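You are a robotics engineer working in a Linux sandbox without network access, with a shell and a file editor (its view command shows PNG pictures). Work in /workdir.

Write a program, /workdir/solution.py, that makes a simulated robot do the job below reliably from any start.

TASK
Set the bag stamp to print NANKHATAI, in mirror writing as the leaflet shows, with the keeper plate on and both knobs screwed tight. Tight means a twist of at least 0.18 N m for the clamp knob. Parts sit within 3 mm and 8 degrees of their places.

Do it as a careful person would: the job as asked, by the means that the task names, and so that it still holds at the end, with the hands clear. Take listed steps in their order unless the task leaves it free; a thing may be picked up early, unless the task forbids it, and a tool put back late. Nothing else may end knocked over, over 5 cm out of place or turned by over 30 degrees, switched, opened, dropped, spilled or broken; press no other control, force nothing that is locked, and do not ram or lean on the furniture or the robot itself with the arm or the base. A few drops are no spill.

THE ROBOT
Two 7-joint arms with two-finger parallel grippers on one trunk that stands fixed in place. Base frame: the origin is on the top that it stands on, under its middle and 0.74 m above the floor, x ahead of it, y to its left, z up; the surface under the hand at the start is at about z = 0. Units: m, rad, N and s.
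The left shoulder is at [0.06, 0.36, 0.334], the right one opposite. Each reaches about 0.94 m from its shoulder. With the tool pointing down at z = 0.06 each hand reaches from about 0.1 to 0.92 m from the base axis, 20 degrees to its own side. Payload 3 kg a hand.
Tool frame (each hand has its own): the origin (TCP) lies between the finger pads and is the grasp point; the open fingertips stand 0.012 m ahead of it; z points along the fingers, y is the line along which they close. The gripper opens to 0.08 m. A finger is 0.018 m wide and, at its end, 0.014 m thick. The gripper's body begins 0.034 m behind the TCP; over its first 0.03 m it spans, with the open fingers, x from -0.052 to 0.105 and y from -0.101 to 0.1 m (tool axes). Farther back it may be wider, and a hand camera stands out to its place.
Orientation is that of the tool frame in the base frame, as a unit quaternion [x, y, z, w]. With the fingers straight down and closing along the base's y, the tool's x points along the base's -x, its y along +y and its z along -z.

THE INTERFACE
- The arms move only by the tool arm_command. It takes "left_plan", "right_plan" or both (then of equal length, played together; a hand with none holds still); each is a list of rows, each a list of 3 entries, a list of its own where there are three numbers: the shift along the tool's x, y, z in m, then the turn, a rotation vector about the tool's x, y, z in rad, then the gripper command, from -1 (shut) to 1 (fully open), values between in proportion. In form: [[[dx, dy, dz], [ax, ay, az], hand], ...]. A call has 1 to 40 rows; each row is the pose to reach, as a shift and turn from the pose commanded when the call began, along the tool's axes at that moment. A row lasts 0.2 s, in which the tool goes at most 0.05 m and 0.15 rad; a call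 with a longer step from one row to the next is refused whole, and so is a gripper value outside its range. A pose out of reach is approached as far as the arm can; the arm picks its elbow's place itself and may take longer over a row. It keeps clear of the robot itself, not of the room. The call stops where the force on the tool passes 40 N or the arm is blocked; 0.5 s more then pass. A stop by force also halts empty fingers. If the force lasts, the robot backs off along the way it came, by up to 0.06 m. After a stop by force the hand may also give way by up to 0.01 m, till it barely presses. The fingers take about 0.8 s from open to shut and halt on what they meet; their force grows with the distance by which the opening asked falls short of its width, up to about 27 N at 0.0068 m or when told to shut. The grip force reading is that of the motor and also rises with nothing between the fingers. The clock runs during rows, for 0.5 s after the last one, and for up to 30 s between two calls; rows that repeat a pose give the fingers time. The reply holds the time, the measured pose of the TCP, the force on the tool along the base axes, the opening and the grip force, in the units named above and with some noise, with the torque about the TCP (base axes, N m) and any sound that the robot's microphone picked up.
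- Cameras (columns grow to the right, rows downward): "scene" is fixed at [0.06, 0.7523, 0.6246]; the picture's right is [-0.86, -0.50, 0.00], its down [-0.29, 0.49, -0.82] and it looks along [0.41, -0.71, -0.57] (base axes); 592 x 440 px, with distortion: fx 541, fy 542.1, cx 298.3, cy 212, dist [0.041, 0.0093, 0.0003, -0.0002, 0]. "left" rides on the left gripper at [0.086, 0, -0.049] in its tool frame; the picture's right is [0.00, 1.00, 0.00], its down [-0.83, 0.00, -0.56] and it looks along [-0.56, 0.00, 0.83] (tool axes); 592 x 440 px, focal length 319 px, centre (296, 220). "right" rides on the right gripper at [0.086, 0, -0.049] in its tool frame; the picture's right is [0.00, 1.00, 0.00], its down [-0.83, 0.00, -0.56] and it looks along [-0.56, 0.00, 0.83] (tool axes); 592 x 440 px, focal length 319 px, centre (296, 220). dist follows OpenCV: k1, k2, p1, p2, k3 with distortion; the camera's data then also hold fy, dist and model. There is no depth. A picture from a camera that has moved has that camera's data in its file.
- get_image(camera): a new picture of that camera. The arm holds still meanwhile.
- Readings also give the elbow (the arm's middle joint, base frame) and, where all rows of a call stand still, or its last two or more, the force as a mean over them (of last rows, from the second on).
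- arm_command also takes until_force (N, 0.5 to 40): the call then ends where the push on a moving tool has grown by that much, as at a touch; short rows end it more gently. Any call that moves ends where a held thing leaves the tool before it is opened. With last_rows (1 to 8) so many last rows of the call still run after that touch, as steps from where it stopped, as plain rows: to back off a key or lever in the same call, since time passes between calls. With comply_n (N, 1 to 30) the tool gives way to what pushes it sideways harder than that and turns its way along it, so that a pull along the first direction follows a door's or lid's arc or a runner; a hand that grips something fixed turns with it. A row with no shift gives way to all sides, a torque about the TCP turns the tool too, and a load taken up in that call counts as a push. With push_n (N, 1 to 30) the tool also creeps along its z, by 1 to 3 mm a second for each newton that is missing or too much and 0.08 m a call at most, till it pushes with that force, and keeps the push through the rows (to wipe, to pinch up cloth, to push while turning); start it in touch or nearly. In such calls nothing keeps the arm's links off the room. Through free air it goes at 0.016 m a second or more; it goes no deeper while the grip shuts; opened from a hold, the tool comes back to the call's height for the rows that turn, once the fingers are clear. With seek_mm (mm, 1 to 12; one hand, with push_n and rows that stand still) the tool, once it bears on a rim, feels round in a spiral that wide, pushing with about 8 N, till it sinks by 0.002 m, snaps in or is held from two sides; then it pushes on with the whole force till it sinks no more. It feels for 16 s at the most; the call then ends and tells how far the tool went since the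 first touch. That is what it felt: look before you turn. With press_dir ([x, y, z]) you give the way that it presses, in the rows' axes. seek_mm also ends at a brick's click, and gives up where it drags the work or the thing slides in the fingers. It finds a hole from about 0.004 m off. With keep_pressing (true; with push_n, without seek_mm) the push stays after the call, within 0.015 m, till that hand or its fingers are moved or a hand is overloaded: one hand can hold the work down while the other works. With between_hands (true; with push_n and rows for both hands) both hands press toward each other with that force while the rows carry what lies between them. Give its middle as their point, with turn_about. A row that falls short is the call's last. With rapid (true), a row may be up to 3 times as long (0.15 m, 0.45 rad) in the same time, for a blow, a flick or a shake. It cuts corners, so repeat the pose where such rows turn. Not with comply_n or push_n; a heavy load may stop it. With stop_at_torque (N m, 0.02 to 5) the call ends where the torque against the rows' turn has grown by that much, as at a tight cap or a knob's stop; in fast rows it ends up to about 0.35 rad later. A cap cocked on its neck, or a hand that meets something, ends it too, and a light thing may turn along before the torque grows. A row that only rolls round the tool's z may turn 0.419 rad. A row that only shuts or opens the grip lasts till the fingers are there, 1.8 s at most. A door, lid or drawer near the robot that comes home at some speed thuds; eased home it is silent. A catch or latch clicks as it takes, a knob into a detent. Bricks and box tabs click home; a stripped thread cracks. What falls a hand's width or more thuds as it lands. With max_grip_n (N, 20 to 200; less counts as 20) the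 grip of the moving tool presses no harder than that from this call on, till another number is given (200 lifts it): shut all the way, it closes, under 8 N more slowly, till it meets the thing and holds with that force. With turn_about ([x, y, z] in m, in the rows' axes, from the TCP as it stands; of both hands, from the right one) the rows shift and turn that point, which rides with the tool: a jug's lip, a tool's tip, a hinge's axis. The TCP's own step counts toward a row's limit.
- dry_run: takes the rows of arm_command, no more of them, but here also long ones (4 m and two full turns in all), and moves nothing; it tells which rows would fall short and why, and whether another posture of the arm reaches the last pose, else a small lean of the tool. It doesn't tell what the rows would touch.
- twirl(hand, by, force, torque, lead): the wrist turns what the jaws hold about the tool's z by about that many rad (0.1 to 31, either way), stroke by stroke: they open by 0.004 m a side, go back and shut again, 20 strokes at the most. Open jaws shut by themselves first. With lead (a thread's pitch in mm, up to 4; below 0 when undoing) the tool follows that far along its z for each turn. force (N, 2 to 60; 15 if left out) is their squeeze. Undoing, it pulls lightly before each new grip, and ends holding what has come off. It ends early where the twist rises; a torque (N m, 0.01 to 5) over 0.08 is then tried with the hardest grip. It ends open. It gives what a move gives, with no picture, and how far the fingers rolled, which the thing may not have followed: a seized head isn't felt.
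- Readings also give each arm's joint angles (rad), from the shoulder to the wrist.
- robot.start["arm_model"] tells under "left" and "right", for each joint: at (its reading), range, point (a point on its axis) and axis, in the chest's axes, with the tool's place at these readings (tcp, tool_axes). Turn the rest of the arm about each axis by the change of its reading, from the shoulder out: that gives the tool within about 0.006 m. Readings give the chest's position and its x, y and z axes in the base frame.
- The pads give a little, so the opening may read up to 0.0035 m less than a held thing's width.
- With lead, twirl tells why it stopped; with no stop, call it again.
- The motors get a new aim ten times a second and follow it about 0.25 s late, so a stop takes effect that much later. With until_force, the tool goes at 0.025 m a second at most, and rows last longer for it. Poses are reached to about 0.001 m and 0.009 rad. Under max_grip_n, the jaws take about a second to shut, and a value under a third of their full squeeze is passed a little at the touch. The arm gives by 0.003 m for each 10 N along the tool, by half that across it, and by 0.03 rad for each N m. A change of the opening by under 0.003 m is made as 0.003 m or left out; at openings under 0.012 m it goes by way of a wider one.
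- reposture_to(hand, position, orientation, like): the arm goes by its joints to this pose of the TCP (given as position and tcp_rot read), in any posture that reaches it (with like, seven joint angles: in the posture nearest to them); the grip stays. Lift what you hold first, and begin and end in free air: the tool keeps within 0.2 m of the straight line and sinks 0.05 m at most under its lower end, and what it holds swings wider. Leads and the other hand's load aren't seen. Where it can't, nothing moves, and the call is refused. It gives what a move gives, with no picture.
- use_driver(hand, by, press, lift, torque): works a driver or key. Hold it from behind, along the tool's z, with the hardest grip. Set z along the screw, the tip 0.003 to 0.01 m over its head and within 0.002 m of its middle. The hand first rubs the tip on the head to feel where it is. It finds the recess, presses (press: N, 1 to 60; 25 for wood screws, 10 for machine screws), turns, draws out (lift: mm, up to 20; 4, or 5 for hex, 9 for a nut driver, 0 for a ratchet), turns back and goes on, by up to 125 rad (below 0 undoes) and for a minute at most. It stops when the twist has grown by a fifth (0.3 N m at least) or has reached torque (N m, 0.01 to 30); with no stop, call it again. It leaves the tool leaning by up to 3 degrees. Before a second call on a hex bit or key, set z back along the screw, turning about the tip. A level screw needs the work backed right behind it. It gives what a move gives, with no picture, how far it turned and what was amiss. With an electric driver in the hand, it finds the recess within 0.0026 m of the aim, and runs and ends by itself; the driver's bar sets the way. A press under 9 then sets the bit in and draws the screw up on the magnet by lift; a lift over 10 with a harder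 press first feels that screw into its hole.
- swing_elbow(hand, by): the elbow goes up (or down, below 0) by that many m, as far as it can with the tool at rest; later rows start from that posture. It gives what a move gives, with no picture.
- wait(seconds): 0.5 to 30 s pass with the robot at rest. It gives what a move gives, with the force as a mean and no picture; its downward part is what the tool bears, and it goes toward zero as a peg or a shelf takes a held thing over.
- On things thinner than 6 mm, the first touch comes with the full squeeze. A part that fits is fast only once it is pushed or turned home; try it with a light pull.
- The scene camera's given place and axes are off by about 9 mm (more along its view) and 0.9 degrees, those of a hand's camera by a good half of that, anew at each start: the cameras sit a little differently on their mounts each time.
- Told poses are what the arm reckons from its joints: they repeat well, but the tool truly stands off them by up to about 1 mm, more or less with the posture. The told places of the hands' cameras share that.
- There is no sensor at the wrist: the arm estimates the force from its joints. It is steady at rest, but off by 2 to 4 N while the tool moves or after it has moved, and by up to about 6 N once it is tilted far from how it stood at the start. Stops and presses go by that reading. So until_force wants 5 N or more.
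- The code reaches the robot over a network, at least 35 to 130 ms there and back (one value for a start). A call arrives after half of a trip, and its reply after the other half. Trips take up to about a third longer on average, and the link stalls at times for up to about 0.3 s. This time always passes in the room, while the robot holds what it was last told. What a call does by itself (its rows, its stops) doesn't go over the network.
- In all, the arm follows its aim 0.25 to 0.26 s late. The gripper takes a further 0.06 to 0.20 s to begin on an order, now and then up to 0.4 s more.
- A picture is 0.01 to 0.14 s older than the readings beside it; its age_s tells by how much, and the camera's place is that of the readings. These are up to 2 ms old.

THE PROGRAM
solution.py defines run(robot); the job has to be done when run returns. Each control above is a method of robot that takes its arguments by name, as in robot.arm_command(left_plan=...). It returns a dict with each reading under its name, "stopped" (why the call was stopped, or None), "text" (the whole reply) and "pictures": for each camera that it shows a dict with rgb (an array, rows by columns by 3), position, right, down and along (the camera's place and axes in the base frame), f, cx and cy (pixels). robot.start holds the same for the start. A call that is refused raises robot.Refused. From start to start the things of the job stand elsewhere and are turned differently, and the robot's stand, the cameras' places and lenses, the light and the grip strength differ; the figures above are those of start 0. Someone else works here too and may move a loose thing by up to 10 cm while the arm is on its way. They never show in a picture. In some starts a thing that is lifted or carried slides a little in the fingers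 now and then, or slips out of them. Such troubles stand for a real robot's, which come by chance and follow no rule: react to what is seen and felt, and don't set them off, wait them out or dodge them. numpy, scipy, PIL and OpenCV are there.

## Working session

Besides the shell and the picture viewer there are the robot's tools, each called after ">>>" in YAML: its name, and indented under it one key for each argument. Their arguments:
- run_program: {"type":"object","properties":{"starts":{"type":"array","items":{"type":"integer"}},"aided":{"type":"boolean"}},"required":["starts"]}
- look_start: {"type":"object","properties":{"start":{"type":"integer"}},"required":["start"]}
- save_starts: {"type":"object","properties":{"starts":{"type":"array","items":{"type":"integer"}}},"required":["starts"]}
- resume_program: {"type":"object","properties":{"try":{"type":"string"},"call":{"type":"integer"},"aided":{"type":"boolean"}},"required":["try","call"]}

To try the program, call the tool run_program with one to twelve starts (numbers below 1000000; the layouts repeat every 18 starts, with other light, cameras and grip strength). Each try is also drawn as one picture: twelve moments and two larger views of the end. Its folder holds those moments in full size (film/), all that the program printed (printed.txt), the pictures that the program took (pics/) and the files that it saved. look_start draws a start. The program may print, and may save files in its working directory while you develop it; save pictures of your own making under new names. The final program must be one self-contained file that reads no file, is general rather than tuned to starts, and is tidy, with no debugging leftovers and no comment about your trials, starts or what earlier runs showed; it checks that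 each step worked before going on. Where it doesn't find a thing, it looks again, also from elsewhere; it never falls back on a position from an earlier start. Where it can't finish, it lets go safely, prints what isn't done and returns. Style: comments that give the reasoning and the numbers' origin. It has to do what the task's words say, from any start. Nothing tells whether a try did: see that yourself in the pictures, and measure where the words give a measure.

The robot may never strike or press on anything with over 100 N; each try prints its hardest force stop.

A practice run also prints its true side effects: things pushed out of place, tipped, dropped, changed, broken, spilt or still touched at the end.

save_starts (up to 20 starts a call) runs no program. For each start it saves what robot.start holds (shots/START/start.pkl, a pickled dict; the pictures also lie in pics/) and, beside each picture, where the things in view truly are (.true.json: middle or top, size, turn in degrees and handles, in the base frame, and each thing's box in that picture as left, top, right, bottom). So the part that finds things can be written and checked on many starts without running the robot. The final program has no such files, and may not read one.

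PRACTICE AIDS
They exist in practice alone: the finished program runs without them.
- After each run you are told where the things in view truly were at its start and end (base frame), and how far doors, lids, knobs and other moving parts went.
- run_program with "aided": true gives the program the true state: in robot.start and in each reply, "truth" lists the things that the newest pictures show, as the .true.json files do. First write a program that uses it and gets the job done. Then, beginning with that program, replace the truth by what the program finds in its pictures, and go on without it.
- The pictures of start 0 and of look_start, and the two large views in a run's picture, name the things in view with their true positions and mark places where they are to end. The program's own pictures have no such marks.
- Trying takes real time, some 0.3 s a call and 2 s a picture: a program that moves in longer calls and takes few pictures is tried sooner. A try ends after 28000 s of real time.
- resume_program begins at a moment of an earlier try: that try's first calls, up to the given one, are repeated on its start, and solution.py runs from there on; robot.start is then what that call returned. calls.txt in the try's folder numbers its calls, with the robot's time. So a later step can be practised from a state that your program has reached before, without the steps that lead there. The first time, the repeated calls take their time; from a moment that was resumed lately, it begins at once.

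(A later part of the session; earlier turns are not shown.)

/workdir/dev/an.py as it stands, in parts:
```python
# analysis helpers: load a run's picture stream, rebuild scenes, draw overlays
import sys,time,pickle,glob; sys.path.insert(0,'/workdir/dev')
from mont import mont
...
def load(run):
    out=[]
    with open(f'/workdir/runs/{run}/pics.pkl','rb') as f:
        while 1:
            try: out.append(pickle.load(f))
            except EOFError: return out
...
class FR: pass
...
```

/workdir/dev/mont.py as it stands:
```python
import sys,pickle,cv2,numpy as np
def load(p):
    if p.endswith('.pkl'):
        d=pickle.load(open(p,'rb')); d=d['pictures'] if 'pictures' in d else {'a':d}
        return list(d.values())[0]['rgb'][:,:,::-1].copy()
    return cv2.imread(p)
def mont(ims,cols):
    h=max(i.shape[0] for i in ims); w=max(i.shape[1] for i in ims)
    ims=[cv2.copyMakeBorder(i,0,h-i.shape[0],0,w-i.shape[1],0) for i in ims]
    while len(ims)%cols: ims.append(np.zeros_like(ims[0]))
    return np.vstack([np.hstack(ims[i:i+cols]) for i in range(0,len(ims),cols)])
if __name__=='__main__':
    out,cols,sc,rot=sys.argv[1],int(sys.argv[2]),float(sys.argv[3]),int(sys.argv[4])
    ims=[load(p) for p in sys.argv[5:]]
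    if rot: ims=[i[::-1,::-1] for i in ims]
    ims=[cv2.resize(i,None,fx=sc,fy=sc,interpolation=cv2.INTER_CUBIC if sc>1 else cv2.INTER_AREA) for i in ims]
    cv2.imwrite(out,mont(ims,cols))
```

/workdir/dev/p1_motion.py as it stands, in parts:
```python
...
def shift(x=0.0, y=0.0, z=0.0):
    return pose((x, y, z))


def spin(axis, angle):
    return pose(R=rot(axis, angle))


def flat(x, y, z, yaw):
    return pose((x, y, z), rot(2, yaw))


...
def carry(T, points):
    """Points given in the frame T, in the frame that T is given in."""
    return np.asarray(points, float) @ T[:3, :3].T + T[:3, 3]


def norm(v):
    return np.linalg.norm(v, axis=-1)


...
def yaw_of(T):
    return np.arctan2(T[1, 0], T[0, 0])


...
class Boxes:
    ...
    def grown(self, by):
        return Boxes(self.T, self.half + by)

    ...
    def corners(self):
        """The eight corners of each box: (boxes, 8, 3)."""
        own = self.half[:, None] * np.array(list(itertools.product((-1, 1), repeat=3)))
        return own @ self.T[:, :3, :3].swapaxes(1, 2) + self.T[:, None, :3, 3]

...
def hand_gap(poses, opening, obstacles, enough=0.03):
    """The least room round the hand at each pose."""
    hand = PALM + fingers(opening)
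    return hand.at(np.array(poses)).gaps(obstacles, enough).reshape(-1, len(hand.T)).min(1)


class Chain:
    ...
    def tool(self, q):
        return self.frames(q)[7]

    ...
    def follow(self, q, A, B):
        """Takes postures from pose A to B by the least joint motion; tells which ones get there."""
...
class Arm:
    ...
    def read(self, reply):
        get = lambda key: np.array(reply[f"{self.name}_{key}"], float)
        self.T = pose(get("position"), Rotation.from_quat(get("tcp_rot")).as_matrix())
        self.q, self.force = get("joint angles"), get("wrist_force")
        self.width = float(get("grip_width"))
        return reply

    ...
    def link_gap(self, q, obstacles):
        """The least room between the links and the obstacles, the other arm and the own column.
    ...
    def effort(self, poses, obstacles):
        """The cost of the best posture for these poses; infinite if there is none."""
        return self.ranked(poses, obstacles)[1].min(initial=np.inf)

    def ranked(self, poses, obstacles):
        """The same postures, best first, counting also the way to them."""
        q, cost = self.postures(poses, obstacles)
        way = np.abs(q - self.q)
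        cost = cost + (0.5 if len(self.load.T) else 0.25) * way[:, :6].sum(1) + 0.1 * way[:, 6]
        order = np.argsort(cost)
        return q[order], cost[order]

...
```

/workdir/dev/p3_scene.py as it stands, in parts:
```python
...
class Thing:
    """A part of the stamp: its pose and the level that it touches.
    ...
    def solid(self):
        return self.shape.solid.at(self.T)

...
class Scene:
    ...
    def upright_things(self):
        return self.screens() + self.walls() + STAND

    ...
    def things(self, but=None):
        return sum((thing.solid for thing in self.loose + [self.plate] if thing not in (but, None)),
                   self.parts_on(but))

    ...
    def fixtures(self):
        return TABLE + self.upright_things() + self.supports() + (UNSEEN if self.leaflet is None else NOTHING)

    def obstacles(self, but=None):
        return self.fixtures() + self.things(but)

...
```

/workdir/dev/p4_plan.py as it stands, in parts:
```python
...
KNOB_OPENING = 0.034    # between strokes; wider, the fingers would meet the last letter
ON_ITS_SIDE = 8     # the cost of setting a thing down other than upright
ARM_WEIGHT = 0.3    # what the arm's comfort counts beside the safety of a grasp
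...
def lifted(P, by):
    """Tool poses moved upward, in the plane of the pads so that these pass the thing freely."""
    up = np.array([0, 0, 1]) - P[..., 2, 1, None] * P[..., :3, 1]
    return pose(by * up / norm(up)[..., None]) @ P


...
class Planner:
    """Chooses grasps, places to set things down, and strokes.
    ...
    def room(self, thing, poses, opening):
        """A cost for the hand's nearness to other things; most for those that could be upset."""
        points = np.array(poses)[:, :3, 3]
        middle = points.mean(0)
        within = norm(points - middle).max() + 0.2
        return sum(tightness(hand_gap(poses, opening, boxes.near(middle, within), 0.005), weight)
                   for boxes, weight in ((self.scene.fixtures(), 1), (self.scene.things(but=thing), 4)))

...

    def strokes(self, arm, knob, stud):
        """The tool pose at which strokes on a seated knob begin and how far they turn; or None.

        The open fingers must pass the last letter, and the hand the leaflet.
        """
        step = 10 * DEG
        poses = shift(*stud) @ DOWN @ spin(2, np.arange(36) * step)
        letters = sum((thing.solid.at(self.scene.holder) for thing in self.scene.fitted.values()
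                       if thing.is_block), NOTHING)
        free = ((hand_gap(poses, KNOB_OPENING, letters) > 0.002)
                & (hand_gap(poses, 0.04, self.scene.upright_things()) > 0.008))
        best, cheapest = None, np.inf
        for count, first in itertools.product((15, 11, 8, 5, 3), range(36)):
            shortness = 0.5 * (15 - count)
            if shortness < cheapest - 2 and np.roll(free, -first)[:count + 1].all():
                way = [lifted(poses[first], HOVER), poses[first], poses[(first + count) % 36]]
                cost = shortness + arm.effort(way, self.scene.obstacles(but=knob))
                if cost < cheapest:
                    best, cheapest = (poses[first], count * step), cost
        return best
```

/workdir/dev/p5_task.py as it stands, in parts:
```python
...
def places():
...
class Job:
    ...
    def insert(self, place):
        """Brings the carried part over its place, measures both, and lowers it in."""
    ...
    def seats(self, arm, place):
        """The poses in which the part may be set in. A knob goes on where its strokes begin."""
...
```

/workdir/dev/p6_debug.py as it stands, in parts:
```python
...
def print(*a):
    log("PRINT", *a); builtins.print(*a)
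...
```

```bash
cd /workdir; sed -n 330,650p dev/p2_vision.py
```

```text
    points = carry(T, edges.points)
    sight = (view.eye - points) / norm(view.eye - points)[:, None]
    own = sight @ T[:3, :3]
    index = np.flatnonzero((np.sum(own * edges.normal, 1) > 0.12) & (np.sum(own * edges.averted, 1) < 0.08))
    index = index[view.shows(points[index] + 0.002 * sight[index], hidden)]
    if not len(index):
        return index, np.zeros((0, 2)), np.zeros((0, 2)), 0
    px = view.project(points[index])
    tangent = view.project(points[index] + 1e-4 * edges.along[index] @ T[:3, :3].T) - px
    tangent /= np.maximum(norm(tangent), 1e-9)[:, None]
    outward = np.c_[-tangent[:, 1], tangent[:, 0]]
    offsets = np.arange(-reach - 1.5, reach + 1.6, 0.5)
    places = (px[:, None, None] + offsets[:, None, None] * outward[:, None, None]
              + np.array([-1.5, 0, 1.5])[:, None] * tangent[:, None, None])
    colour = sample(view.rgb, places).mean(2)
    step = norm(colour[:, 4:] - colour[:, :-4]) / (norm(colour.mean(1))[:, None] + 30)
    for cue in set(edges.cue[index]) - {""}:
        these = edges.cue[index] == cue
        level = view.amount(cue, places[these]).mean(2)
        fall = np.maximum(level[:, :-4] - level[:, 4:], 0)
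        # A map's edge lies a little off where a bright neighbour bleeds over; that of brass by 1.5 px.
        about = ndimage.maximum_filter1d(fall, 7 if cue == "brass" else 3)
        step[these] = fall * 0.3 if reach > 3 else step[these] * (0.15 + about)
    offsets = offsets[2:-2]
    peak = (step[:, 1:-1] >= step[:, :-2]) & (step[:, 1:-1] > step[:, 2:])
    liked = step[:, 1:-1] * peak * np.exp(-0.5 * (offsets[1:-1] / (reach + 0.5)) ** 2)
    k, rows = liked.argmax(1) + 1, np.arange(len(index))
    left, top, right = step[rows, k - 1], step[rows, k], step[rows, k + 1]
    found = offsets[k] + 0.25 * (right - left) / np.maximum(2 * top - left - right, 1e-9)
    good = liked.max(1) > 0.025
    return index[good], (px + found[:, None] * outward)[good], outward[good], len(index)


def fit_edges(views, shape, place, spread, reaches, others=NOTHING):
    """Robust least squares over a few numbers, all starting at 0, that place a shape in pictures.

    place(numbers) gives the shape's pose, or one for each view; spread tells how far off each
    number may be; others are further boxes that hide edges. Returns the numbers, the share of the
    visible edge points that found their edge, and how many did.
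    """
    spread = np.asarray(spread, float)
    poses = lambda x: np.broadcast_to(place(x), (len(views), 4, 4))
    x = np.zeros(len(spread))
    for reach in reaches:
        # The shape's own boxes are shrunk a little, so that they don't hide their own edges.
        inner = shape.solid.grown(-0.001)
        found = [find_edges(view, shape.edges, T, reach, inner.at(T) + others)
                 for view, T in zip(views, poses(x))]

        def misses(x):
            return np.concatenate([
                np.sum((view.project(carry(T, shape.edges.points[index])) - px) * outward, 1)
                for view, T, (index, px, outward, _) in zip(views, poses(x), found)])

        miss = misses(x)
        J = np.column_stack([(misses(x + d) - miss) / 1e-3 for d in np.diag(spread * 1e-3)])
        change = np.zeros(len(x))
        for scale in np.maximum(reach * np.array([1, 0.5, 0.3, 0.2, 0.2]), 0.5):
            # Neighbouring points err alike, so each counts as good to 1.5 px against the spread.
            weight = 1 / (1 + ((miss + J @ change) / scale) ** 2) ** 2 / 1.5 ** 2
            change = -np.linalg.solve(J.T * weight @ J + np.eye(len(x)), J.T * weight @ miss + x / spread)
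        x = x + change * spread
    # An edge counts as found within a pixel, or close up within the shapes' own accuracy.
    near = [np.full(len(f[0]), max(1, 0.00055 * view.f / norm(view.eye - T[:3, 3])))
            for view, T, f in zip(views, poses(x), found)]
    hits = int(np.sum(np.abs(misses(x)) < np.concatenate(near)))
    return x, hits / max(sum(f[3] for f in found), 1), hits


def fit_level(views, shape, T, reaches, others=NOTHING, spread=(0.008, 0.008, 0.0002, 0.1)):
    """Fits a shape that may slide and turn on its support. Returns the pose, share and hits."""
    about = shift(*shape.middle(T))
    place = lambda x: about @ flat(*x) @ inv(about) @ T
    x, share, hits = fit_edges(views, shape, place, spread, reaches, others)
    return place(x), share, hits


def fit_held(view, shape, held):
    """Where a held thing really is, in tool axes; also the share and number of edge points found.

    The pads fix its side and two of its turns. It may have turned about their axis and slid between
    them, above all downward. One view tells little along the line of sight, so the thing is taken
    to sit as before unless a fit that lets it slide is clearly better.
    """
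    down = view.tool[2, :3] * [-1, 0, -1]
    down /= norm(down)
    across = np.cross([0, 1, 0], down)
    if shape.cue == "cream":
        shape = replace(shape, edges=shape.edges + BEVEL)
    reaches = [16, 10, 6, 4, 3] if shape is PLATE else [6, 4, 3, 2]     # the plate comes very close

    def fit(slid, tilted, spread):
        def moved(x):
            slide = (slid + x[0]) * down + x[1] * across + [0, x[2], 0]
            return shift(*slide) @ twist(np.r_[0, 0, 0, x[3:] + [0, tilted, 0]]) @ held

        x, share, hits = fit_edges([view], shape, lambda x: view.tool @ moved(x), spread, reaches)
        return moved(x), share, hits

    quality = lambda found: found[1] * found[2]
    stayed = fit(0, 0, [0.0005, 0.0003, 0.0007, 0.015, 0.005, 0.015])
    slid = max((fit(by, tilt * DEG, [0.003, 0.002, 0.0007, 0.015, 0.06, 0.015])
                for by in (0, 0.003, 0.006, 0.009) for tilt in (0, -4, 4)), key=quality)
    return slid if quality(slid) > 1.25 * quality(stayed) else stayed


def fit_holder(view, shape, T, others):
    """Refits the holder in a close view. Its dividers show several edges side by side, so the fit
    starts from several places along it."""
    spread = (0.003, 0.003, 0.0003, 0.03)
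    fits = [fit_level([view], shape, T @ shift(dx * MM, 0, -T[2, 3]), reaches, others, spread)
            for dx, reaches in ((0, [14, 8, 4, 2, 2]), *[(dx, [5, 3, 2, 2]) for dx in (0, -1.2, 1.2, -2.5, 2.5)])]
    return max(fits, key=lambda fit: fit[1] * fit[2])


def calibrate(camera, views, T):
    """Finds where the camera sits, and the holder with it, from views of it from all sides."""
    def place(x):
        # Moving the camera on its mount looks the same as moving the holder the other way.
        return [view.T @ inv(view.tool @ MOUNT @ twist(x[:6])) @ T @ flat(*x[6:]) for view in views]

    # The mounts are said to be off by some 5 mm, more along the view, and by half a degree.
    spread = [0.005, 0.005, 0.008] + [0.5 * DEG] * 3 + [0.01, 0.01, 1e-5, 0.06]
    camera.mount = MOUNT
    x, share, _ = fit_edges(views, HOLDER, place, spread, [20, 20, 14, 8, 5, 3, 2, 2])
    camera.mount = MOUNT @ twist(x[:6])
    return T @ flat(*x[6:]), share


# ----------------------------------------------------------------------------------------------
# Finding large things in a map of the table
# ----------------------------------------------------------------------------------------------

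CELL = 0.004
GRID = np.stack(np.meshgrid(np.arange(0.06, 0.74, CELL), np.arange(-0.68, 0.72, CELL), indexing="ij"), -1)


def table_map(views, cue, z):
    """A map on the level z from above: 1 where the material is, -1 where not, 0 where unseen."""
    points = raised(GRID.reshape(-1, 2), z)
    total, weights = np.zeros(len(points)), np.full(len(points), 1e-9)
    for view in views:
        weight = view.shows(points) / norm(points - view.eye) ** 6
        px = view.project(points).reshape(GRID.shape)
        total += weight * (sample(blur(view.maps[cue], 1.2), px).ravel() / 127.5 - 1)
        weights += weight
    return (total / weights).reshape(GRID.shape[:2]).astype(np.float32)


def match_map(image, inside, border, yaws):
    """The place and turn at which the map is high in one rectangle and low in the rest of a larger.

    Both are (x0, x1, y0, y1) in mm. Returns x, y, yaw and a score that is 1 for a perfect match.
    """
    half = int(np.hypot(np.abs(border[:2]).max(), np.abs(border[2:]).max()) * MM / CELL) + 1
    offsets = (np.indices((2 * half + 1,) * 2).transpose(1, 2, 0) - half) * CELL / MM
    best = (0, 0, 0, -1)
    for yaw in yaws:
        x, y = (offsets @ rot(2, yaw)[:2, :2]).transpose(2, 0, 1)
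        core, whole = ((x > a) & (x < b) & (y > c) & (y < d) for a, b, c, d in (inside, border))
        kernel = (core / core.sum() - (whole & ~core) / (whole & ~core).sum()) / 2
        score = cv2.filter2D(image, -1, kernel, borderType=cv2.BORDER_CONSTANT)
        if score.max() > best[3]:
            best = (*GRID[np.unravel_index(score.argmax(), score.shape)], yaw, score.max())
    return best


def find_oblong(views, shape, cue, x, y, z):
    """A thing of one colour with these half sizes and its top at z (mm), or None."""
    *place, yaw, score = match_map(table_map(views, cue, z * MM), (-x, x, -y, y),
                                   (-x - 14, x + 14, -y - 14, y + 14), np.arange(0, 180, 3) * DEG)
    top = shape.edges.points[:, 2].max()
    return flat(*place, z * MM - top, yaw) if score > 0.4 else None


def find_plate(views, others=NOTHING):
    """The plate wherever it lies, from views from two sides; or None. It counts as level unless a
    tilt fits clearly better."""
    T = find_oblong(views, PLATE, "brass", 133, 21, 20)
    if T is None:
        return None
    level, tilted = (fit_edges(views, PLATE, lambda x: T @ twist(x), [0.01, 0.01, 0.015, tilt, tilt, 0.06],
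                               [24, 16, 10, 6, 4, 3, 2, 2], others) for tilt in (1e-4, 0.1))
    x, share, _ = tilted if tilted[1] > 1.25 * level[1] else level
    return T @ twist(x) if share > 0.45 else None


def find_leaflet(views):
    """The leaflet's foot line: paper behind it, and none before it or to its sides."""
    x, y, yaw, score = match_map(table_map(views, "grey", 0), (0, 50, -212, 212),
                                 (-24, 50, -260, 260), np.arange(-21, 22, 3) * DEG)
    return flat(x, y, 0, yaw) if score > 0.4 else None


# ----------------------------------------------------------------------------------------------
# Finding blocks and knobs by painting them
# ----------------------------------------------------------------------------------------------

RED_WEIGHT = 2.5    # red is told more surely than cream, whose sides take on the wood's colour


class Patch:
    """A square of a view round a point, `half` mm to each side, at `fine` pixels to the mm.

    `body` and `red` tell for each pixel how it speaks for (1) or against (-1) the shape's colour and
    red; both are 0 outside the picture and behind the hand. `letter` is what it says for a letter's
    field, which need not be red all over.
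    """

    def __init__(self, view, point, cue, half, fine):
        self.view, self.size = view, int(2 * half * fine)
        self.scale = fine * view.depth(point) / MM / view.f
        self.origin = view.project(point) - self.size / 2 / self.scale
        px = self.origin + np.stack(np.meshgrid(*[np.arange(self.size)] * 2), -1) / self.scale
        self.seen = ((px > 0) & (px < view.size - 1)).all(-1).astype(np.float32)
        for corners in view.in_hand.corners:
            fill_hull(self.seen, self.project(corners), 0)
        self.body, self.red = ((2 * view.amount(c, px) - 1) * self.seen for c in (cue, "red"))
        self.letter = np.maximum(RED_WEIGHT * self.red, self.body).clip(min=-0.5)

    def project(self, points):
        return (self.view.project(points) - self.origin) * self.scale

    def paint(self, shape, T):
        """An image that is 1 on the shape's body and 2 on its letter."""
        image = np.zeros((self.size, self.size), np.uint8)

        def letter():
            for z in np.linspace(BODY_TOP, TYPE_HEIGHT, 3):
                outlines = [self.project(carry(T, raised(line, z) * MM)) for line in shape.glyph]
                cv2.fillPoly(image, [fixed(px) for px in outlines], 2, shift=4)

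        faces_camera = carry(inv(T), self.view.eye)[2] > BODY_TOP * MM
        if shape.glyph and not faces_camera:
            letter()
        for part in shape.parts:
            fill_hull(image, self.project(carry(T, part)), 1)
        if shape.glyph and faces_camera:
            letter()
        return image

    def evidence(self, shape, T):
        """The sum of what speaks for the shape there, and the number of pixels seen of it."""
        image = self.paint(shape, T)
        return np.array([self.body[image == 1].sum() + self.letter[image == 2].sum(),
                         self.seen[image > 0].sum() + 1])


LETTER_FIELD = block_shape([oblong(6.5, 8.5)])

# What a blob of each colour may give away: a block's letter, a block whose letter faces away, a knob.
ANY_LETTER = block_shape([oblong(6, 8)])
SOUGHT = {"red": ANY_LETTER, "pale": replace(ANY_LETTER, mark=(0, 0, 0.013)), "dark": KNOB}

# How a thing may lie, and whether it then leans on something. A block stands, lies on its broad
# side, or on its narrow side with the letter 8 degrees down, as its foot is the wider part.
BLOCK_LIES = ([(np.eye(4), False), (spin(1, np.pi / 2), False), (spin(0, 98 * DEG), False),
               (spin(0, np.pi), False)]
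              + [(spin(axis, angle * DEG), True) for axis in (0, 1) for angle in (25, 62, 118)]
              + [(spin(1, np.pi / 2) @ spin(2, angle * DEG), True) for angle in (-28, 28)])
KNOB_LIES = [(np.eye(4), False), (spin(0, np.pi / 2), False), (spin(0, 20 * DEG), True),
             (spin(0, 40 * DEG), True)]


def guess_poses(view, px, shape, level):
    """For each way that the thing at this blob may lie, the pose that matches best and whether it
    leans; the best first."""
    is_block = shape is not KNOB
    patch = Patch(view, view.on_plane(px, level + 0.015), shape.cue, 46 if is_block else 34, 0.8)
    steps = np.array(list(itertools.product(range(-7, 8), repeat=2)))
    moved = np.array([np.roll([patch.body, patch.letter], -step, (2, 1)).ravel() for step in steps])
    guesses = []
    for lie, leans in BLOCK_LIES if is_block else KNOB_LIES:
        poses, paintings = [], []
        for yaw in np.arange(0, 360, 10 if is_block else 30) * DEG:
            T = shape.rest(spin(2, yaw) @ lie, level)
            mark = carry(T, shape.mark)
            poses.append(shift(*view.on_plane(px, mark[2]) - mark) @ T)
            image = patch.paint(shape, poses[-1])
            paintings.append(np.ravel([image == 1, image == 2]))
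        scores = np.array(paintings, np.float32) @ moved.T
        k, step = np.unravel_index(scores.argmax(), scores.shape)
        mark = carry(poses[k], shape.mark)
        T = shift(*view.on_plane(px + steps[step] / patch.scale, mark[2]) - mark) @ poses[k]
        guesses.append((scores.max(), T, leans))
    return [guess[1:] for guess in sorted(guesses, key=lambda guess: -guess[0])]


def fit_lying(views, shape, T, level, leans, reaches, others=NOTHING):
    """Fits a small thing that touches the level; only a leaning one may change its tilt."""
    about, tilt = shift(*shape.middle(T)), 0.2 if leans else 1e-4
    place = lambda x: shape.rest(about @ twist(np.r_[x[:2], 0, x[2:]]) @ inv(about) @ T, level)
    x, share, hits = fit_edges(views, shape, place, [0.003, 0.003, tilt, tilt, 0.15], reaches, others)
    return place(x), share, hits


def read_letter(views, T):
    """The letter whose outline correlates best with the red on a block, and the block's pose with
    that letter's top toward +y; also that correlation and its lead over the next best reading.

    Pictures disagree by up to a millimetre, so each may shift by that much.
    """
    readings = [(letter, turned) for letter in BLOCKS
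                for turned in ([T] if letter in SAME_UPSIDE_DOWN else [T, T @ HALF_TURN])]
    scores, weights = np.zeros(len(readings)), 1e-9
    for view in views:
        patch = Patch(view, carry(T, BLANK.mark), "cream", 18, 3)
        field = (patch.paint(LETTER_FIELD, T) == 2) & (patch.seen > 0)
        if field.sum() < 0.7 * (patch.paint(LETTER_FIELD, T) == 2).sum() + 100:
            continue
        drawn = [blur((patch.paint(BLOCKS[letter], turned) == 2).astype(np.float32), patch.scale)[field]
                 for letter, turned in readings]
        shown = [np.roll(patch.red, step, (0, 1))[field]
                 for step in itertools.product(range(-4, 5), repeat=2)]
        drawn, shown = (a - a.mean(1, keepdims=True) for a in map(np.array, (drawn, shown)))
        weight = field.sum() / patch.scale ** 2
        scores += weight * (drawn @ shown.T / (np.outer(norm(drawn), norm(shown)) + 1e-6)).max(1)
        weights += weight
    second, best = np.argsort(scores)[-2:]
    return *readings[best], scores[best] / weights, (scores[best] - scores[second]) / weights
```

```bash
cd /workdir; cat runs/018_start3/log.txt | cut -c1-170 | sed -n 1,75p; python3 - <<'E'
import json,glob
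d=json.load(open(glob.glob('/workdir/shots/5/pics/*scene*.true.json')[0])); 
print(type(d)); 
for t in (d if isinstance(d,list) else d.get('things',d)): print(t)
E
```

```text
[6 12s] pic 0 look left
[9 15s] pic 1 look left
[14 23s] pic 2 look right
[18 28s] pic 3 look right
[21 32s] pic 4 look right
[25 40s] pic 5 look right
[28 46s] pic 6 look right
[31 51s] pic 7 look right
[35 58s] pic 8 look right
[38 61s] pic 9 look right
[41 64s] pic 10 look right
[41 64s] calibrated right 6 0.9884004884004884 [-2.52  1.09 -5.2 ] [-0.13 -0.24  0.31] [ 303.32 -137.71] -171.84540190664785
[46 74s] pic 11 look left
[51 80s] pic 12 look left
[54 83s] pic 13 look left
[57 91s] pic 14 look left
[60 94s] pic 15 look left
[60 94s] calibrated left 5 1.0 [ 2.06 -3.   -8.74] [ 0.24  0.79 -0.04] [ 302.26 -138.04] -171.94906515902343
[60 94s]   new  block@[265. 185.  21.] t0? < e t0 e[ 0.3  0.2 -0.5]> [(958, 0.97, 0.8, 53), (958, 0.97, 0.83, 0, 0.008), (957, 0.97, 0.83, 0, 0.008)]
[60 94s]   new  block@[325. 132.  21.] t0? < h t0 e[ 0.4  0.9 -0.5]> [(840, 0.94, 0.72, 39), (840, 0.94, 0.78, 0, 0.008), (753, 0.95, 0.73, 0, 0.008)]
[60 94s]   new  block@[278.  74.   7.] t90? < t t90 e[-0.1 -0.   0. ]> [(927, 0.89, 0.71, 49), (927, 0.89, 0.71, 90, 0.0), (926, 0.89, 0.71, 90, 0.0)]
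[60 94s]   new  block@[285. 264.  21.] t0? < n t0 e[ 0.2  0.1 -0.5]> [(902, 1.04, 0.88, 60), (902, 1.04, 0.85, 0, 0.008), (889, 1.04, 0.83, 0, 0.008)]
[60 94s]   new  block@[382. 159.  21.] t0? < a t0 e[ 0.2  0.2 -0.5]> [(1142, 1.05, 0.86, 82), (1142, 1.05, 0.81, 0, 0.008), (1134, 1.05, 0.81, 0, 0.008)]
[60 94s]   new  block@[243. 269.  21.] t0? < n t0 e[ 0.1  0.2 -0.5]> [(1063, 1.15, 0.79, 75), (1063, 1.15, 0.78, 0, 0.008), (1063, 1.15, 0.78, 0, 0.008)]
[60 94s]   new  block@[405. 235.  21.] t0? < l t0 e[ 0.   0.1 -0.5]> [(983, 0.94, 0.72, 71), (983, 0.94, 0.71, 0, 0.008), (978, 0.94, 0.7, 0, 0.008)]
[60 94s]   new  block@[406.  83.  10.] t100L? < a t90 e[0.5 0.3 2.2]> [(1002, 0.89, 0.7, 70), (1002, 0.89, 0.76, 100, 0.0), (954, 0.88, 0.72, 92, 0.0)]
[60 94s]   new  block@[417. 300.  21.] t0? < a t0 e[ 0.3 -0.  -0.5]> [(1046, 1.06, 0.79, 80), (1046, 1.06, 0.75, 0, 0.008), (1046, 1.06, 0.75, 0, 0.008)]
[60 94s]   new  block@[460. 239.   8.] t87L? < i t90 e[0.1 0.7 1.3]> [(794, 0.75, 0.71, 78), (794, 0.75, 0.71, 87, 0.0), (774, 0.72, 0.66, 90, 0.0)]
[60 94s]   new  block@[481. 270.  12.] t98? < k t98 e[0.6 0.  0.1]> [(768, 0.46, 0.74, 80), (768, 0.46, 0.75, 98, 0.0), (426, 0.52, 0.55, 0, 0.0)]
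[60 94s]   new  knob@[ 233. -409.   11.] t41L? <kn t40 e[ 0.5 -0.2  0.3]> [(798, 0.63, 0.94, 68), (798, 0.63, 0.95, 41, 0.0), (342, 0.42, 0.65, 41, 0.008)]
[60 94s]   new  knob@[ 310. -351.   14.] t0? <kn t0 e[0.3 0.4 0. ]> [(920, 0.82, 0.85, 64), (920, 0.82, 0.9, 0, 0.008), (920, 0.82, 0.9, 0, 0.008)]
[60 94s]   count 11 2 0 cpu 6.3
[65 112s] pic 16 look right
[69 119s] pic 17 look right
[69 119s]   count 0 2 0 cpu 0.0
[72 122s] pic 18 look right
[75 126s] pic 19 look right
[75 126s]   count 0 2 0 cpu 0.0
[78 129s] pic 20 look right
[81 138s] pic 21 look right
[81 138s]   checks [('knob', 0.91, 64, 0.62, (0.5))]
[81 138s]   count 0 2 0 cpu 0.0
[84 145s] pic 22 look right
[84 145s] route 1 False 1
[88 152s] pic 23 look right
[88 152s]   count 0 2 0 cpu 0.0
[88 152s] route 0 True 2
[92 160s] pic 24 look right
[92 160s] route 2 False 1
[96 171s] pic 25 look right
[96 171s]   count 0 2 0 cpu 0.0
[96 171s] route 0 True 3
[103 184s] pic 26 look right
[106 188s] pic 27 look right
[106 188s]   count 0 2 0 cpu 0.0
[110 195s] pic 28 look right
[113 201s] pic 29 look right
[113 201s] take plate [ 0.35 -0.3   0.02] right c2.3 w42/52 tilt 0 roll 0 at [14. -0.  7.] low 15.4
[118 206s] pic 30 take right
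[118 206s]   checks [('plate', 0.96, 294, (0.5))]
[118 206s]   count 0 2 0 cpu 0.0
[121 211s] lower None above 0.1 [-1.3  2.4  0.8]
[127 217s] pic 31 insert right
[127 217s] held plate 0.91 146 [-0.22  0.14  0.71] [ 0.55 -0.11 -0.18]
[127 217s] holder 0.84 107 [-1.11  0.    0.01] -0.15690576189415545
[130 223s] lower stopped in row 9 (right hand): the force on the tool changed by as much as was asked; the commanded pose now lies on the row's line, as far along as the 
[131 240s] seek [ 0.36 -1.09 -4.66]
[135 244s] pic 32 release right
[135 244s] holder 0.89 275 [ 1.03 -1.72 -0.08] 0.25837009605364364
[135 244s]   checks [('plate', 0.93, 278, (1.2))]
[135 244s]   count 0 2 0 cpu 0.0
[135 244s] take knob [ 0.31 -0.35  0.01] right c1.6 w25/35 tilt -0 roll -0 at [ 0.  0. 16.] low 12.0
[140 251s] pic 33 take right
[140 251s]   checks [('knob', 0.91, 64, 0.79, (0.4)), ('knob', 1.0, 20, 0.57, (0.3))]
[140 251s]   count 0 2 1 cpu 0.0
<class 'dict'>
{'name': 'stamp holder', 'centre': [0.309, 0.037, 0.017], 'size': [0.266, 0.052, 0.033], 'yaw': 41.0, 'tilt': 0, 'foot_top_z': [0.0, 0.033], 'box': [274, 189, 343, 316]}
{'name': 'letter n block', 'centre': [0.298, 0.318, 0.024], 'size': [0.014, 0.024, 0.031], 'yaw': 70.0, 'tilt': 0, 'foot_top_z': [0.008, 0.039], 'box': [172, 199, 187, 214]}
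{'name': 'letter a block', 'centre': [0.321, 0.214, 0.024], 'size': [0.014, 0.024, 0.031], 'yaw': 128.0, 'tilt': 0, 'foot_top_z': [0.008, 0.039], 'box': [224, 206, 235, 222]}
{'name': 'letter n block', 'centre': [0.381, 0.408, 0.024], 'size': [0.014, 0.024, 0.031], 'yaw': 97.0, 'tilt': 0, 'foot_top_z': [0.008, 0.039], 'box': [152, 152, 165, 168]}
{'name': 'letter k block', 'centre': [0.417, 0.352, 0.007], 'size': [0.014, 0.024, 0.031], 'yaw': 96.0, 'tilt': 90, 'foot_top_z': [0.0, 0.014], 'box': [181, 150, 199, 167]}
{'name': 'letter h block', 'centre': [0.332, 0.407, 0.024], 'size': [0.014, 0.024, 0.031], 'yaw': 55.0, 'tilt': 0, 'foot_top_z': [0.008, 0.039], 'box': [141, 172, 156, 186]}
{'name': 'letter a block', 'centre': [0.186, 0.226, 0.024], 'size': [0.014, 0.024, 0.031], 'yaw': -125.0, 'tilt': 0, 'foot_top_z': [0.008, 0.039], 'box': [189, 263, 204, 278]}
{'name': 'letter t block', 'centre': [0.237, 0.385, 0.024], 'size': [0.014, 0.024, 0.031], 'yaw': -18.0, 'tilt': 0, 'foot_top_z': [0.008, 0.039], 'box': [129, 214, 144, 229]}
{'name': 'letter a block', 'centre': [0.38, 0.247, 0.024], 'size': [0.014, 0.024, 0.031], 'yaw': -63.0, 'tilt': 0, 'foot_top_z': [0.008, 0.039], 'box': [222, 177, 231, 192]}
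{'name': 'letter i block', 'centre': [0.382, 0.198, 0.024], 'size': [0.014, 0.024, 0.031], 'yaw': -95.0, 'tilt': 0, 'foot_top_z': [0.008, 0.039], 'box': [242, 183, 254, 200]}
{'name': 'keeper plate', 'centre': [0.3, -0.201, 0.022], 'size': [0.266, 0.042, 0.004], 'yaw': -3.0, 'tilt': 0, 'foot_top_z': [0.02, 0.024], 'box': [386, 231, 451, 363]}
{'name': 'clamp knob', 'centre': [0.339, -0.153, 0.014], 'size': [0.026, 0.026, 0.012], 'yaw': -79.0, 'tilt': 0, 'foot_top_z': [0.008, 0.02], 'box': [395, 261, 408, 275]}
{'name': 'clamp knob', 'centre': [0.284, -0.347, 0.006], 'size': [0.026, 0.026, 0.012], 'yaw': -114.0, 'tilt': 0, 'foot_top_z': [0.0, 0.012], 'box': [482, 323, 497, 338]}
{'name': 'stamp leaflet', 'centre': [0.568, 0.029, 0.133], 'size': [0.42, 0.193, 0.265], 'yaw': -90.0, 'tilt': 0, 'foot_top_z': [0.0, 0.265], 'box': [247, 17, 478, 217]}
{'name': 'letter l block', 'centre': [0.351, 0.327, 0.024], 'size': [0.014, 0.024, 0.031], 'yaw': -89.0, 'tilt': 0, 'foot_top_z': [0.008, 0.039], 'box': [180, 177, 192, 192]}
{'name': 'letter board', 'centre': [0.281, 0.301, 0.004], 'size': [0.22, 0.22, 0.008], 'yaw': -89.0, 'tilt': 0, 'foot_top_z': [0.0, 0.008], 'box': [114, 161, 251, 284]}
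```

```bash
cd /workdir
python3 - <<'E'
import sys; sys.path.insert(0,'/workdir/dev'); from sub import *
cut(4,'    def strokes(self, arm, knob, stud):',None,'''    def strokes(self, arm, stud):
        """How to turn a knob with the TCP at this point: a cost, the tool pose at which the strokes
        begin, and how far they go. The cost is infinite if there is no room for any.

        The open fingers must pass the last letter, and the hand the leaflet and the other hand.
        """
        scene, step = self.scene, 15 * DEG
        poses = shift(*stud) @ DOWN @ spin(2, np.arange(24) * step)
        letters = sum((thing.solid.at(scene.holder) for thing in scene.fitted.values() if thing.is_block), NOTHING)
        tall = scene.upright_things() + PALM.grown(0.02).at(arm.other.chain.tool(arm.other.q))
        free = (hand_gap(poses, KNOB_OPENING, letters) > 0.002) & (hand_gap(poses, 0.04, tall) > 0.008)
        best = (np.inf, None, 0)
        for count, first in itertools.product((10, 8, 6, 4, 2), range(24)):
            shortness = 0.5 * (10 - count)
            if shortness < best[0] - 2 and np.roll(free, -first)[:count + 1].all():
                way = [lifted(poses[first], HOVER), *np.roll(poses, -first, 0)[:count + 1:2]]
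                cost = shortness + arm.effort(way, scene.obstacles())
                if cost < best[0]:
                    best = (cost, poses[first], count * step)
        return best

    def steadying(self, arms, stud):
        """Which arm is to hold the holder while the other turns the knob at this point, and the
        grasp, in the holder's frame; None if no two ways go together."""
        holder = self.scene.holder
        end = -np.sign(carry(inv(holder), stud)[0])
        grasps = np.array([flat(end * x * MM, 0, HOLDER_GRIP, turn) @ DOWN @ spin(1, tilt * DEG) for x, turn, tilt
                           in itertools.product((120, 90, 60), (0, np.pi), (0, -20, 20))])
        poses = holder @ grasps
        # The turning hand sweeps 115 mm round the stud; the farther the other keeps from that the better.
        away = norm(PALM.at(poses).corners[..., :2] - stud[:2]).reshape(len(poses), -1).min(1)
        costs = 30 * np.maximum(0.17 - away, 0) + sum(self.room(None, lifted(poses, by), HOLDER_OPENING)
                                                      for by in (0, 0.02))
        best, cheapest = None, np.inf
        for arm in arms:
            own = costs + [self.effort(arm, None, P) for P in poses]
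            for k in np.argsort(own)[:4]:
                if own[k] < cheapest - 1:
                    # The strokes are planned as if this arm were there already.
                    real, arm.q = arm.q, arm.ranked([lifted(poses[k], HOVER), poses[k]], self.scene.obstacles())[0][0]
                    arm.q = arm.chain.follow(arm.q[None], lifted(poses[k], HOVER), poses[k])[0][0]
                    total, arm.q = own[k] + self.strokes(arm.other, stud)[0], real
                    if total < cheapest:
                        best, cheapest = (arm, grasps[k]), total
        return best
''')
sub(4,'''ON_ITS_SIDE = 8 ''','''HOLDER_GRIP, HOLDER_OPENING = 0.018, 0.066      # the fingertips stay 6 mm above the table
ON_ITS_SIDE = 8 ''')
E
cat > dev/t40.py <<'E'
# two-handed screwing plans in all layouts
exec(open('/workdir/dev/an.py').read().split("if __name__")[0])
import json
def build(s):
    tr={}
    for f in glob.glob(f'/workdir/shots/{s}/pics/*.true.json'):
        d=json.load(open(f)); 
        for t in (d if isinstance(d,list) else [v for v in d.values() if isinstance(v,list)][0]): tr[t['name'],tuple(t['centre'])]=t
    get=lambda n:[t for t in tr.values() if n in t['name']]
    sc=Scene(); h=get('holder')[0]; sc.holder=flat(*h['centre'][:2],0,h['yaw']*DEG)
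    if sc.holder[0,1]<0: sc.holder=sc.holder@HALF_TURN
    l=get('leaflet')[0]; sc.leaflet=flat(*l['centre'][:2],0,(l['yaw']+90)*DEG)@shift(-.0965)
    b=get('letter board')[0]; sc.mat=flat(*b['centre'][:2],0,b['yaw']*DEG)
    for n in ('letter l ','letter e '):
        for t in get(n): sc.loose.append(Thing(BLANK,flat(*t['centre'][:2],.008,t['yaw']*DEG)))
    for p in places()[:10]: sc.fitted[p]=Thing(p.shape,p.seats[0])
    return sc
for s in eval(sys.argv[1]):
    sc=build(s); r=FR(); r.start=pickle.load(open(f'/workdir/shots/{s}/start.pkl','rb')); L,R=Arm(r,'left',sc),Arm(r,'right',sc); L.other,R.other=R,L
    for a in (L,R):
        side=np.sign(a.chain.shoulder[1]); a.q=a.ranked([shift(0.34, 0.52 * side, 0.42) @ spin(2, 0.5 * side) @ DOWN],sc.obstacles())[0][0]
    pl=Planner(sc) if s==eval(sys.argv[1])[0] else pl; pl.scene=sc
    for x in (.115,-.115):
        stud=carry(sc.holder,[x,0,.036]); t0=time.time(); f=pl.steadying((L,R),stud); dt=time.time()-t0
        if f is None: print(s,stud,'NONE',dt); continue
        a,G=f; H=sc.holder@G; real=a.q; a.q=a.ranked([H],sc.obstacles())[0][0]; c,P,st=pl.strokes(a.other,stud)
        qs=a.other.ranked([P,P@spin(2,st/2),P@spin(2,st)],sc.obstacles())[0][:1] if P is not None else []
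        print(s,'yaw %.0f'%(yaw_of(sc.holder)/DEG),stud[:2],'helper',a.name,'x %.0f tilt %.0f'%(G[0,3]*1e3,np.arcsin(G[2,0])/DEG),'cost %.1f stroke %.0f'%(c,st/DEG),'gap %.0f'%(a.other.link_gap(qs,sc.obstacles())[0]*1e3 if len(qs) else -1),'%.1fs'%dt,flush=True); a.q=real
E
export OMP_NUM_THREADS=1; (python3 dev/t40.py 'range(0,9)' > v/o1.txt 2>&1 & python3 dev/t40.py 'range(9,18)' > v/o2.txt 2>&1; wait); cat v/o1.txt v/o2.txt
```

```text
Traceback (most recent call last):
  File "/workdir/dev/t40.py", line 19, in <module>
    sc=build(s); r=FR(); r.start=pickle.load(open(f'/workdir/shots/{s}/start.pkl','rb')); L,R=Arm(r,'left',sc),Arm(r,'right',sc); L.other,R.other=R,L
  File "/workdir/dev/t40.py", line 13, in build
    b=get('letter board')[0]; sc.mat=flat(*b['centre'][:2],0,b['yaw']*DEG)
      ~~~~~~~~~~~~~~~~~~~^^^
IndexError: list index out of range
9 [0.18 0.05 0.04] NONE 0.767878532409668
9 [0.41 0.08 0.04] NONE 0.5155227184295654
Traceback (most recent call last):
  File "/workdir/dev/t40.py", line 19, in <module>
    sc=build(s); r=FR(); r.start=pickle.load(open(f'/workdir/shots/{s}/start.pkl','rb')); L,R=Arm(r,'left',sc),Arm(r,'right',sc); L.other,R.other=R,L
  File "/workdir/dev/t40.py", line 13, in build
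    b=get('letter board')[0]; sc.mat=flat(*b['centre'][:2],0,b['yaw']*DEG)
      ~~~~~~~~~~~~~~~~~~~^^^
IndexError: list index out of range
```

```bash
cd /workdir; sed -i "s/^    b=get('letter board')\[0\]; sc.mat=flat(\*b\['centre'\]\[:2\],0,b\['yaw'\]\*DEG)/    for b in get('letter board'): sc.mat=flat(*b['centre'][:2],0,b['yaw']*DEG)/" dev/t40.py
cat > dev/t41.py <<'E'
exec(open('/workdir/dev/t40.py').read().split("for s in eval")[0])
s=9; sc=build(s); r=FR(); r.start=pickle.load(open(f'/workdir/shots/{s}/start.pkl','rb')); L,R=Arm(r,'left',sc),Arm(r,'right',sc); L.other,R.other=R,L
for a in (L,R):
    side=np.sign(a.chain.shoulder[1]); a.q=a.ranked([shift(0.34, 0.52 * side, 0.42) @ spin(2, 0.5 * side) @ DOWN],sc.obstacles())[0][0]
pl=Planner(sc); print(sc.holder,sc.leaflet)
for x in (.115,-.115):
    stud=carry(sc.holder,[x,0,.036]); print(stud,[pl.strokes(a,stud)[::2] for a in (L,R)])
    end=-np.sign(x)
    for xx,turn,tilt in itertools.product((120,90,60),(0,np.pi),(0,-20,20)):
        P=sc.holder@flat(end*xx*MM,0,HOLDER_GRIP,turn)@DOWN@spin(1,tilt*DEG)
        print(xx,round(turn),tilt,hand_gap([P],HOLDER_OPENING,sc.fixtures()),hand_gap([P],HOLDER_OPENING,sc.things()),[round(pl.effort(a,None,P),1) for a in (L,R)])
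E
export OMP_NUM_THREADS=1; python3 dev/t41.py
```

```text
[[-0.99  0.12  0.    0.3 ]
 [-0.12 -0.99  0.    0.06]
 [ 0.    0.    1.    0.  ]
 [ 0.    0.    0.    1.  ]] [[1.   0.   0.   0.45]
 [0.   1.   0.   0.11]
 [0.   0.   1.   0.  ]
 [0.   0.   0.   1.  ]]
[0.18 0.05 0.04] [(np.float64(9.256553509013091), 0.5235987755982988), (np.float64(8.56263047389837), 0.5235987755982988)]
120 0 0 [-0.02] [0.01] [np.float64(0.3), np.float64(0.4)]
120 0 -20 [-0.04] [0.01] [np.float64(0.8), np.float64(0.9)]
120 0 20 [0.] [0.] [np.float64(0.5), np.float64(0.5)]
120 3 0 [0.01] [0.01] [np.float64(0.3), np.float64(0.3)]
120 3 -20 [0.] [-0.01] [np.float64(0.5), np.float64(0.5)]
120 3 20 [-0.01] [0.01] [np.float64(0.8), np.float64(0.8)]
90 0 0 [-0.01] [0.01] [np.float64(0.3), np.float64(0.4)]
90 0 -20 [-0.02] [0.01] [np.float64(0.4), np.float64(0.4)]
90 0 20 [0.] [0.] [np.float64(0.6), np.float64(0.6)]
90 3 0 [0.01] [0.01] [np.float64(0.3), np.float64(0.3)]
90 3 -20 [0.] [-0.01] [np.float64(0.7), np.float64(0.5)]
90 3 20 [0.] [0.01] [np.float64(0.3), np.float64(0.4)]
60 0 0 [0.01] [0.01] [np.float64(0.3), np.float64(0.4)]
60 0 -20 [-0.02] [0.01] [np.float64(0.4), np.float64(0.4)]
60 0 20 [0.] [0.] [np.float64(0.7), np.float64(0.6)]
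60 3 0 [0.01] [0.01] [np.float64(0.3), np.float64(0.3)]
60 3 -20 [0.] [-0.01] [np.float64(0.8), np.float64(0.6)]
60 3 20 [0.] [0.01] [np.float64(0.3), np.float64(0.3)]
[0.41 0.08 0.04] [(np.float64(5.001997002835672), 0.5235987755982988), (np.float64(5.067883745168887), 0.5235987755982988)]
120 0 0 [0.01] [0.01] [np.float64(1.5), np.float64(inf)]
120 0 -20 [0.] [-0.01] [np.float64(1.0), np.float64(0.7)]
120 0 20 [-0.02] [0.01] [np.float64(inf), np.float64(inf)]
120 3 0 [-0.05] [0.01] [np.float64(2.1), np.float64(inf)]
120 3 -20 [-0.07] [0.01] [np.float64(inf), np.float64(inf)]
120 3 20 [-0.02] [0.] [np.float64(1.0), np.float64(0.7)]
90 0 0 [0.01] [0.01] [np.float64(1.3), np.float64(1.0)]
90 0 -20 [0.] [-0.01] [np.float64(0.7), np.float64(0.6)]
90 0 20 [0.] [0.01] [np.float64(inf), np.float64(inf)]
90 3 0 [-0.02] [0.01] [np.float64(1.6), np.float64(1.5)]
90 3 -20 [-0.04] [0.01] [np.float64(inf), np.float64(inf)]
90 3 20 [0.] [0.] [np.float64(0.7), np.float64(0.5)]
60 0 0 [0.01] [0.01] [np.float64(1.0), np.float64(0.7)]
60 0 -20 [0.] [-0.01] [np.float64(0.5), np.float64(0.4)]
60 0 20 [0.] [0.01] [np.float64(inf), np.float64(inf)]
60 3 0 [0.01] [0.01] [np.float64(1.3), np.float64(0.9)]
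60 3 -20 [-0.01] [0.01] [np.float64(inf), np.float64(inf)]
60 3 20 [0.] [0.] [np.float64(0.5), np.float64(0.4)]
```

```bash
cd /workdir; export OMP_NUM_THREADS=1; (python3 dev/t40.py 'range(0,9)' > v/o1.txt 2>&1 & python3 dev/t40.py 'range(9,18)' > v/o2.txt 2>&1; wait); cat v/o1.txt v/o2.txt; ls runs/018_start3 runs/018_start3/film shots/9/pics
```

```text
0 yaw -28 [ 0.41 -0.16] helper left x -60 tilt -20 cost 1.8 stroke 150 gap 35 5.7s
0 yaw -28 [ 0.2  -0.05] helper right x 120 tilt -20 cost 6.6 stroke 60 gap 18 1.0s
1 yaw -13 [0.46 0.02] helper left x -90 tilt -0 cost 5.3 stroke 60 gap 38 1.3s
1 yaw -13 [0.23 0.07] helper left x 120 tilt 20 cost 3.1 stroke 150 gap 23 6.0s
2 yaw -19 [ 0.41 -0.03] helper left x -60 tilt -0 cost 5.1 stroke 60 gap 40 1.0s
2 yaw -19 [0.19 0.04] helper right x 90 tilt -20 cost 8.9 stroke 30 gap 23 0.9s
3 yaw -172 [ 0.19 -0.15] helper right x -120 tilt 20 cost 7.7 stroke 60 gap 4 1.8s
3 yaw -172 [ 0.42 -0.12] helper right x 90 tilt -20 cost 2.2 stroke 150 gap 27 4.4s
4 yaw -158 [0.2  0.01] helper left x -90 tilt -20 cost 6.7 stroke 60 gap 18 2.4s
4 yaw -158 [0.42 0.1 ] helper right x 60 tilt -20 cost 1.5 stroke 150 gap 28 0.9s
5 yaw -139 [ 0.22 -0.04] helper left x -120 tilt -0 cost 6.0 stroke 90 gap 35 1.2s
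5 yaw -139 [0.4  0.11] helper right x 120 tilt -0 cost 2.4 stroke 120 gap 33 1.3s
6 yaw -9 [0.42 0.02] helper left x -60 tilt -0 cost 5.8 stroke 60 gap 33 0.7s
6 [0.19 0.05 0.04] NONE 0.7663693428039551
7 yaw -121 [ 0.31 -0.18] helper left x -120 tilt -20 cost 4.8 stroke 150 gap 50 18.5s
7 yaw -121 [0.43 0.01] helper right x 90 tilt -20 cost 1.4 stroke 150 gap 76 5.3s
8 yaw -15 [ 0.47 -0.23] helper left x -90 tilt -20 cost 4.1 stroke 60 gap 45 0.9s
8 yaw -15 [ 0.25 -0.17] helper right x 120 tilt 20 cost 2.6 stroke 150 gap 30 4.9s
9 [0.18 0.05 0.04] NONE 1.002478837966919
9 [0.41 0.08 0.04] NONE 0.6896371841430664
10 yaw -14 [ 0.45 -0.08] helper left x -90 tilt -0 cost 2.2 stroke 150 gap 47 3.6s
10 yaw -14 [ 0.22 -0.03] helper right x 120 tilt 20 cost 5.1 stroke 90 gap 30 1.2s
11 yaw -52 [0.39 0.01] helper left x -90 tilt -20 cost 1.7 stroke 150 gap 82 5.8s
11 yaw -52 [0.25 0.19] helper right x 120 tilt -20 cost 5.1 stroke 150 gap 8 14.7s
12 yaw -26 [ 0.41 -0.12] helper left x -60 tilt -20 cost 2.3 stroke 150 gap 40 3.0s
12 yaw -26 [ 0.2  -0.02] helper right x 90 tilt -20 cost 6.6 stroke 60 gap 23 1.1s
13 yaw -101 [ 0.31 -0.13] helper left x -120 tilt -0 cost 2.7 stroke 150 gap 40 10.4s
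13 yaw -101 [0.36 0.09] helper right x 120 tilt -0 cost 1.4 stroke 150 gap 68 5.5s
14 yaw -163 [ 0.18 -0.17] helper left x -120 tilt -20 cost 8.6 stroke 90 gap 22 1.7s
14 yaw -163 [ 0.39 -0.1 ] helper right x 60 tilt -20 cost 2.2 stroke 150 gap 30 2.6s
15 yaw -12 [0.44 0.02] helper left x -90 tilt -0 cost 2.3 stroke 150 gap 52 4.8s
15 yaw -12 [0.22 0.07] helper left x 120 tilt 20 cost 5.3 stroke 90 gap 21 1.3s
16 yaw -178 [ 0.2  -0.02] helper left x -120 tilt 20 cost 6.5 stroke 60 gap 27 1.0s
16 yaw -178 [ 0.43 -0.01] helper right x 120 tilt -0 cost 4.9 stroke 60 gap 33 0.8s
17 yaw -134 [ 0.26 -0.14] helper left x -120 tilt -0 cost 5.4 stroke 150 gap 26 12.6s
17 yaw -134 [0.42 0.02] helper right x 90 tilt -20 cost 1.4 stroke 150 gap 75 4.1s
runs/018_start3:
calls.txt
film
film.png
log.txt
pics
pics.pkl
printed.txt
solution.py

runs/018_start3/film:
00_0s.png
01_23s.png
02_57s.png
03_82s.png
04_119s.png
05_157s.png
06_211s.png
07_269s.png
08_332s.png
09_410s.png
10_532s.png
11_646s.png

shots/9/pics:
000_left.json
000_left.png
000_left.true.json
000_right.json
000_right.png
000_right.true.json
000_scene.json
000_scene.png
000_scene.true.json
```

View /workdir/shots/9/pics/000_scene.png

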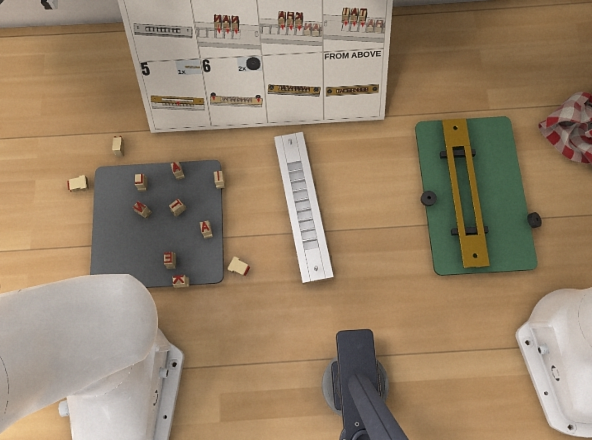

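```bash
cd /workdir; python3 - <<'E'
import json,glob,cv2,numpy as np,sys
sys.path.insert(0,'dev'); from mont import mont
for s in range(18):
    d=json.load(open(f'shots/{s}/pics/000_scene.json')); print(s,np.round(d['position'],2),np.round(d['along'],2))
ims=[cv2.imread(f'shots/{s}/pics/000_scene.png') for s in (0,1,2,3,4,5,6,7,8)]
cv2.imwrite('v/a.png',mont(ims,3))
E
```

```text
0 [0.06 0.75 0.62] [ 0.41 -0.71 -0.57]
1 [0.09 0.76 0.73] [ 0.28 -0.67 -0.69]
2 [0.06 0.68 0.81] [ 0.34 -0.48 -0.81]
3 [0.04 0.73 0.54] [ 0.48 -0.73 -0.48]
4 [0.01 0.82 0.64] [ 0.44 -0.67 -0.6 ]
5 [-0.02 -0.07  1.02] [ 0.37  0.14 -0.92]
6 [ 0.08 -0.06  1.01] [ 0.24  0.17 -0.96]
7 [-0.08  0.03  1.37] [ 0.3  -0.04 -0.95]
8 [ 0.03 -0.72  0.82] [ 0.31  0.51 -0.8 ]
9 [-0.02  0.08  0.99] [ 0.29 -0.02 -0.96]
10 [-0.06 -0.12  1.  ] [ 0.4   0.21 -0.89]
11 [-0.1   0.97  1.  ] [ 0.39 -0.58 -0.71]
12 [ 0.02 -0.7   0.73] [ 0.37  0.6  -0.7 ]
13 [0.03 0.82 0.62] [ 0.44 -0.7  -0.56]
14 [0.01 0.11 1.05] [ 0.27 -0.11 -0.96]
15 [0.03 0.1  1.03] [ 0.32 -0.04 -0.95]
16 [0.08 0.09 1.09] [ 0.2  -0.12 -0.97]
17 [ 0.08 -0.7   0.79] [ 0.33  0.58 -0.74]
```

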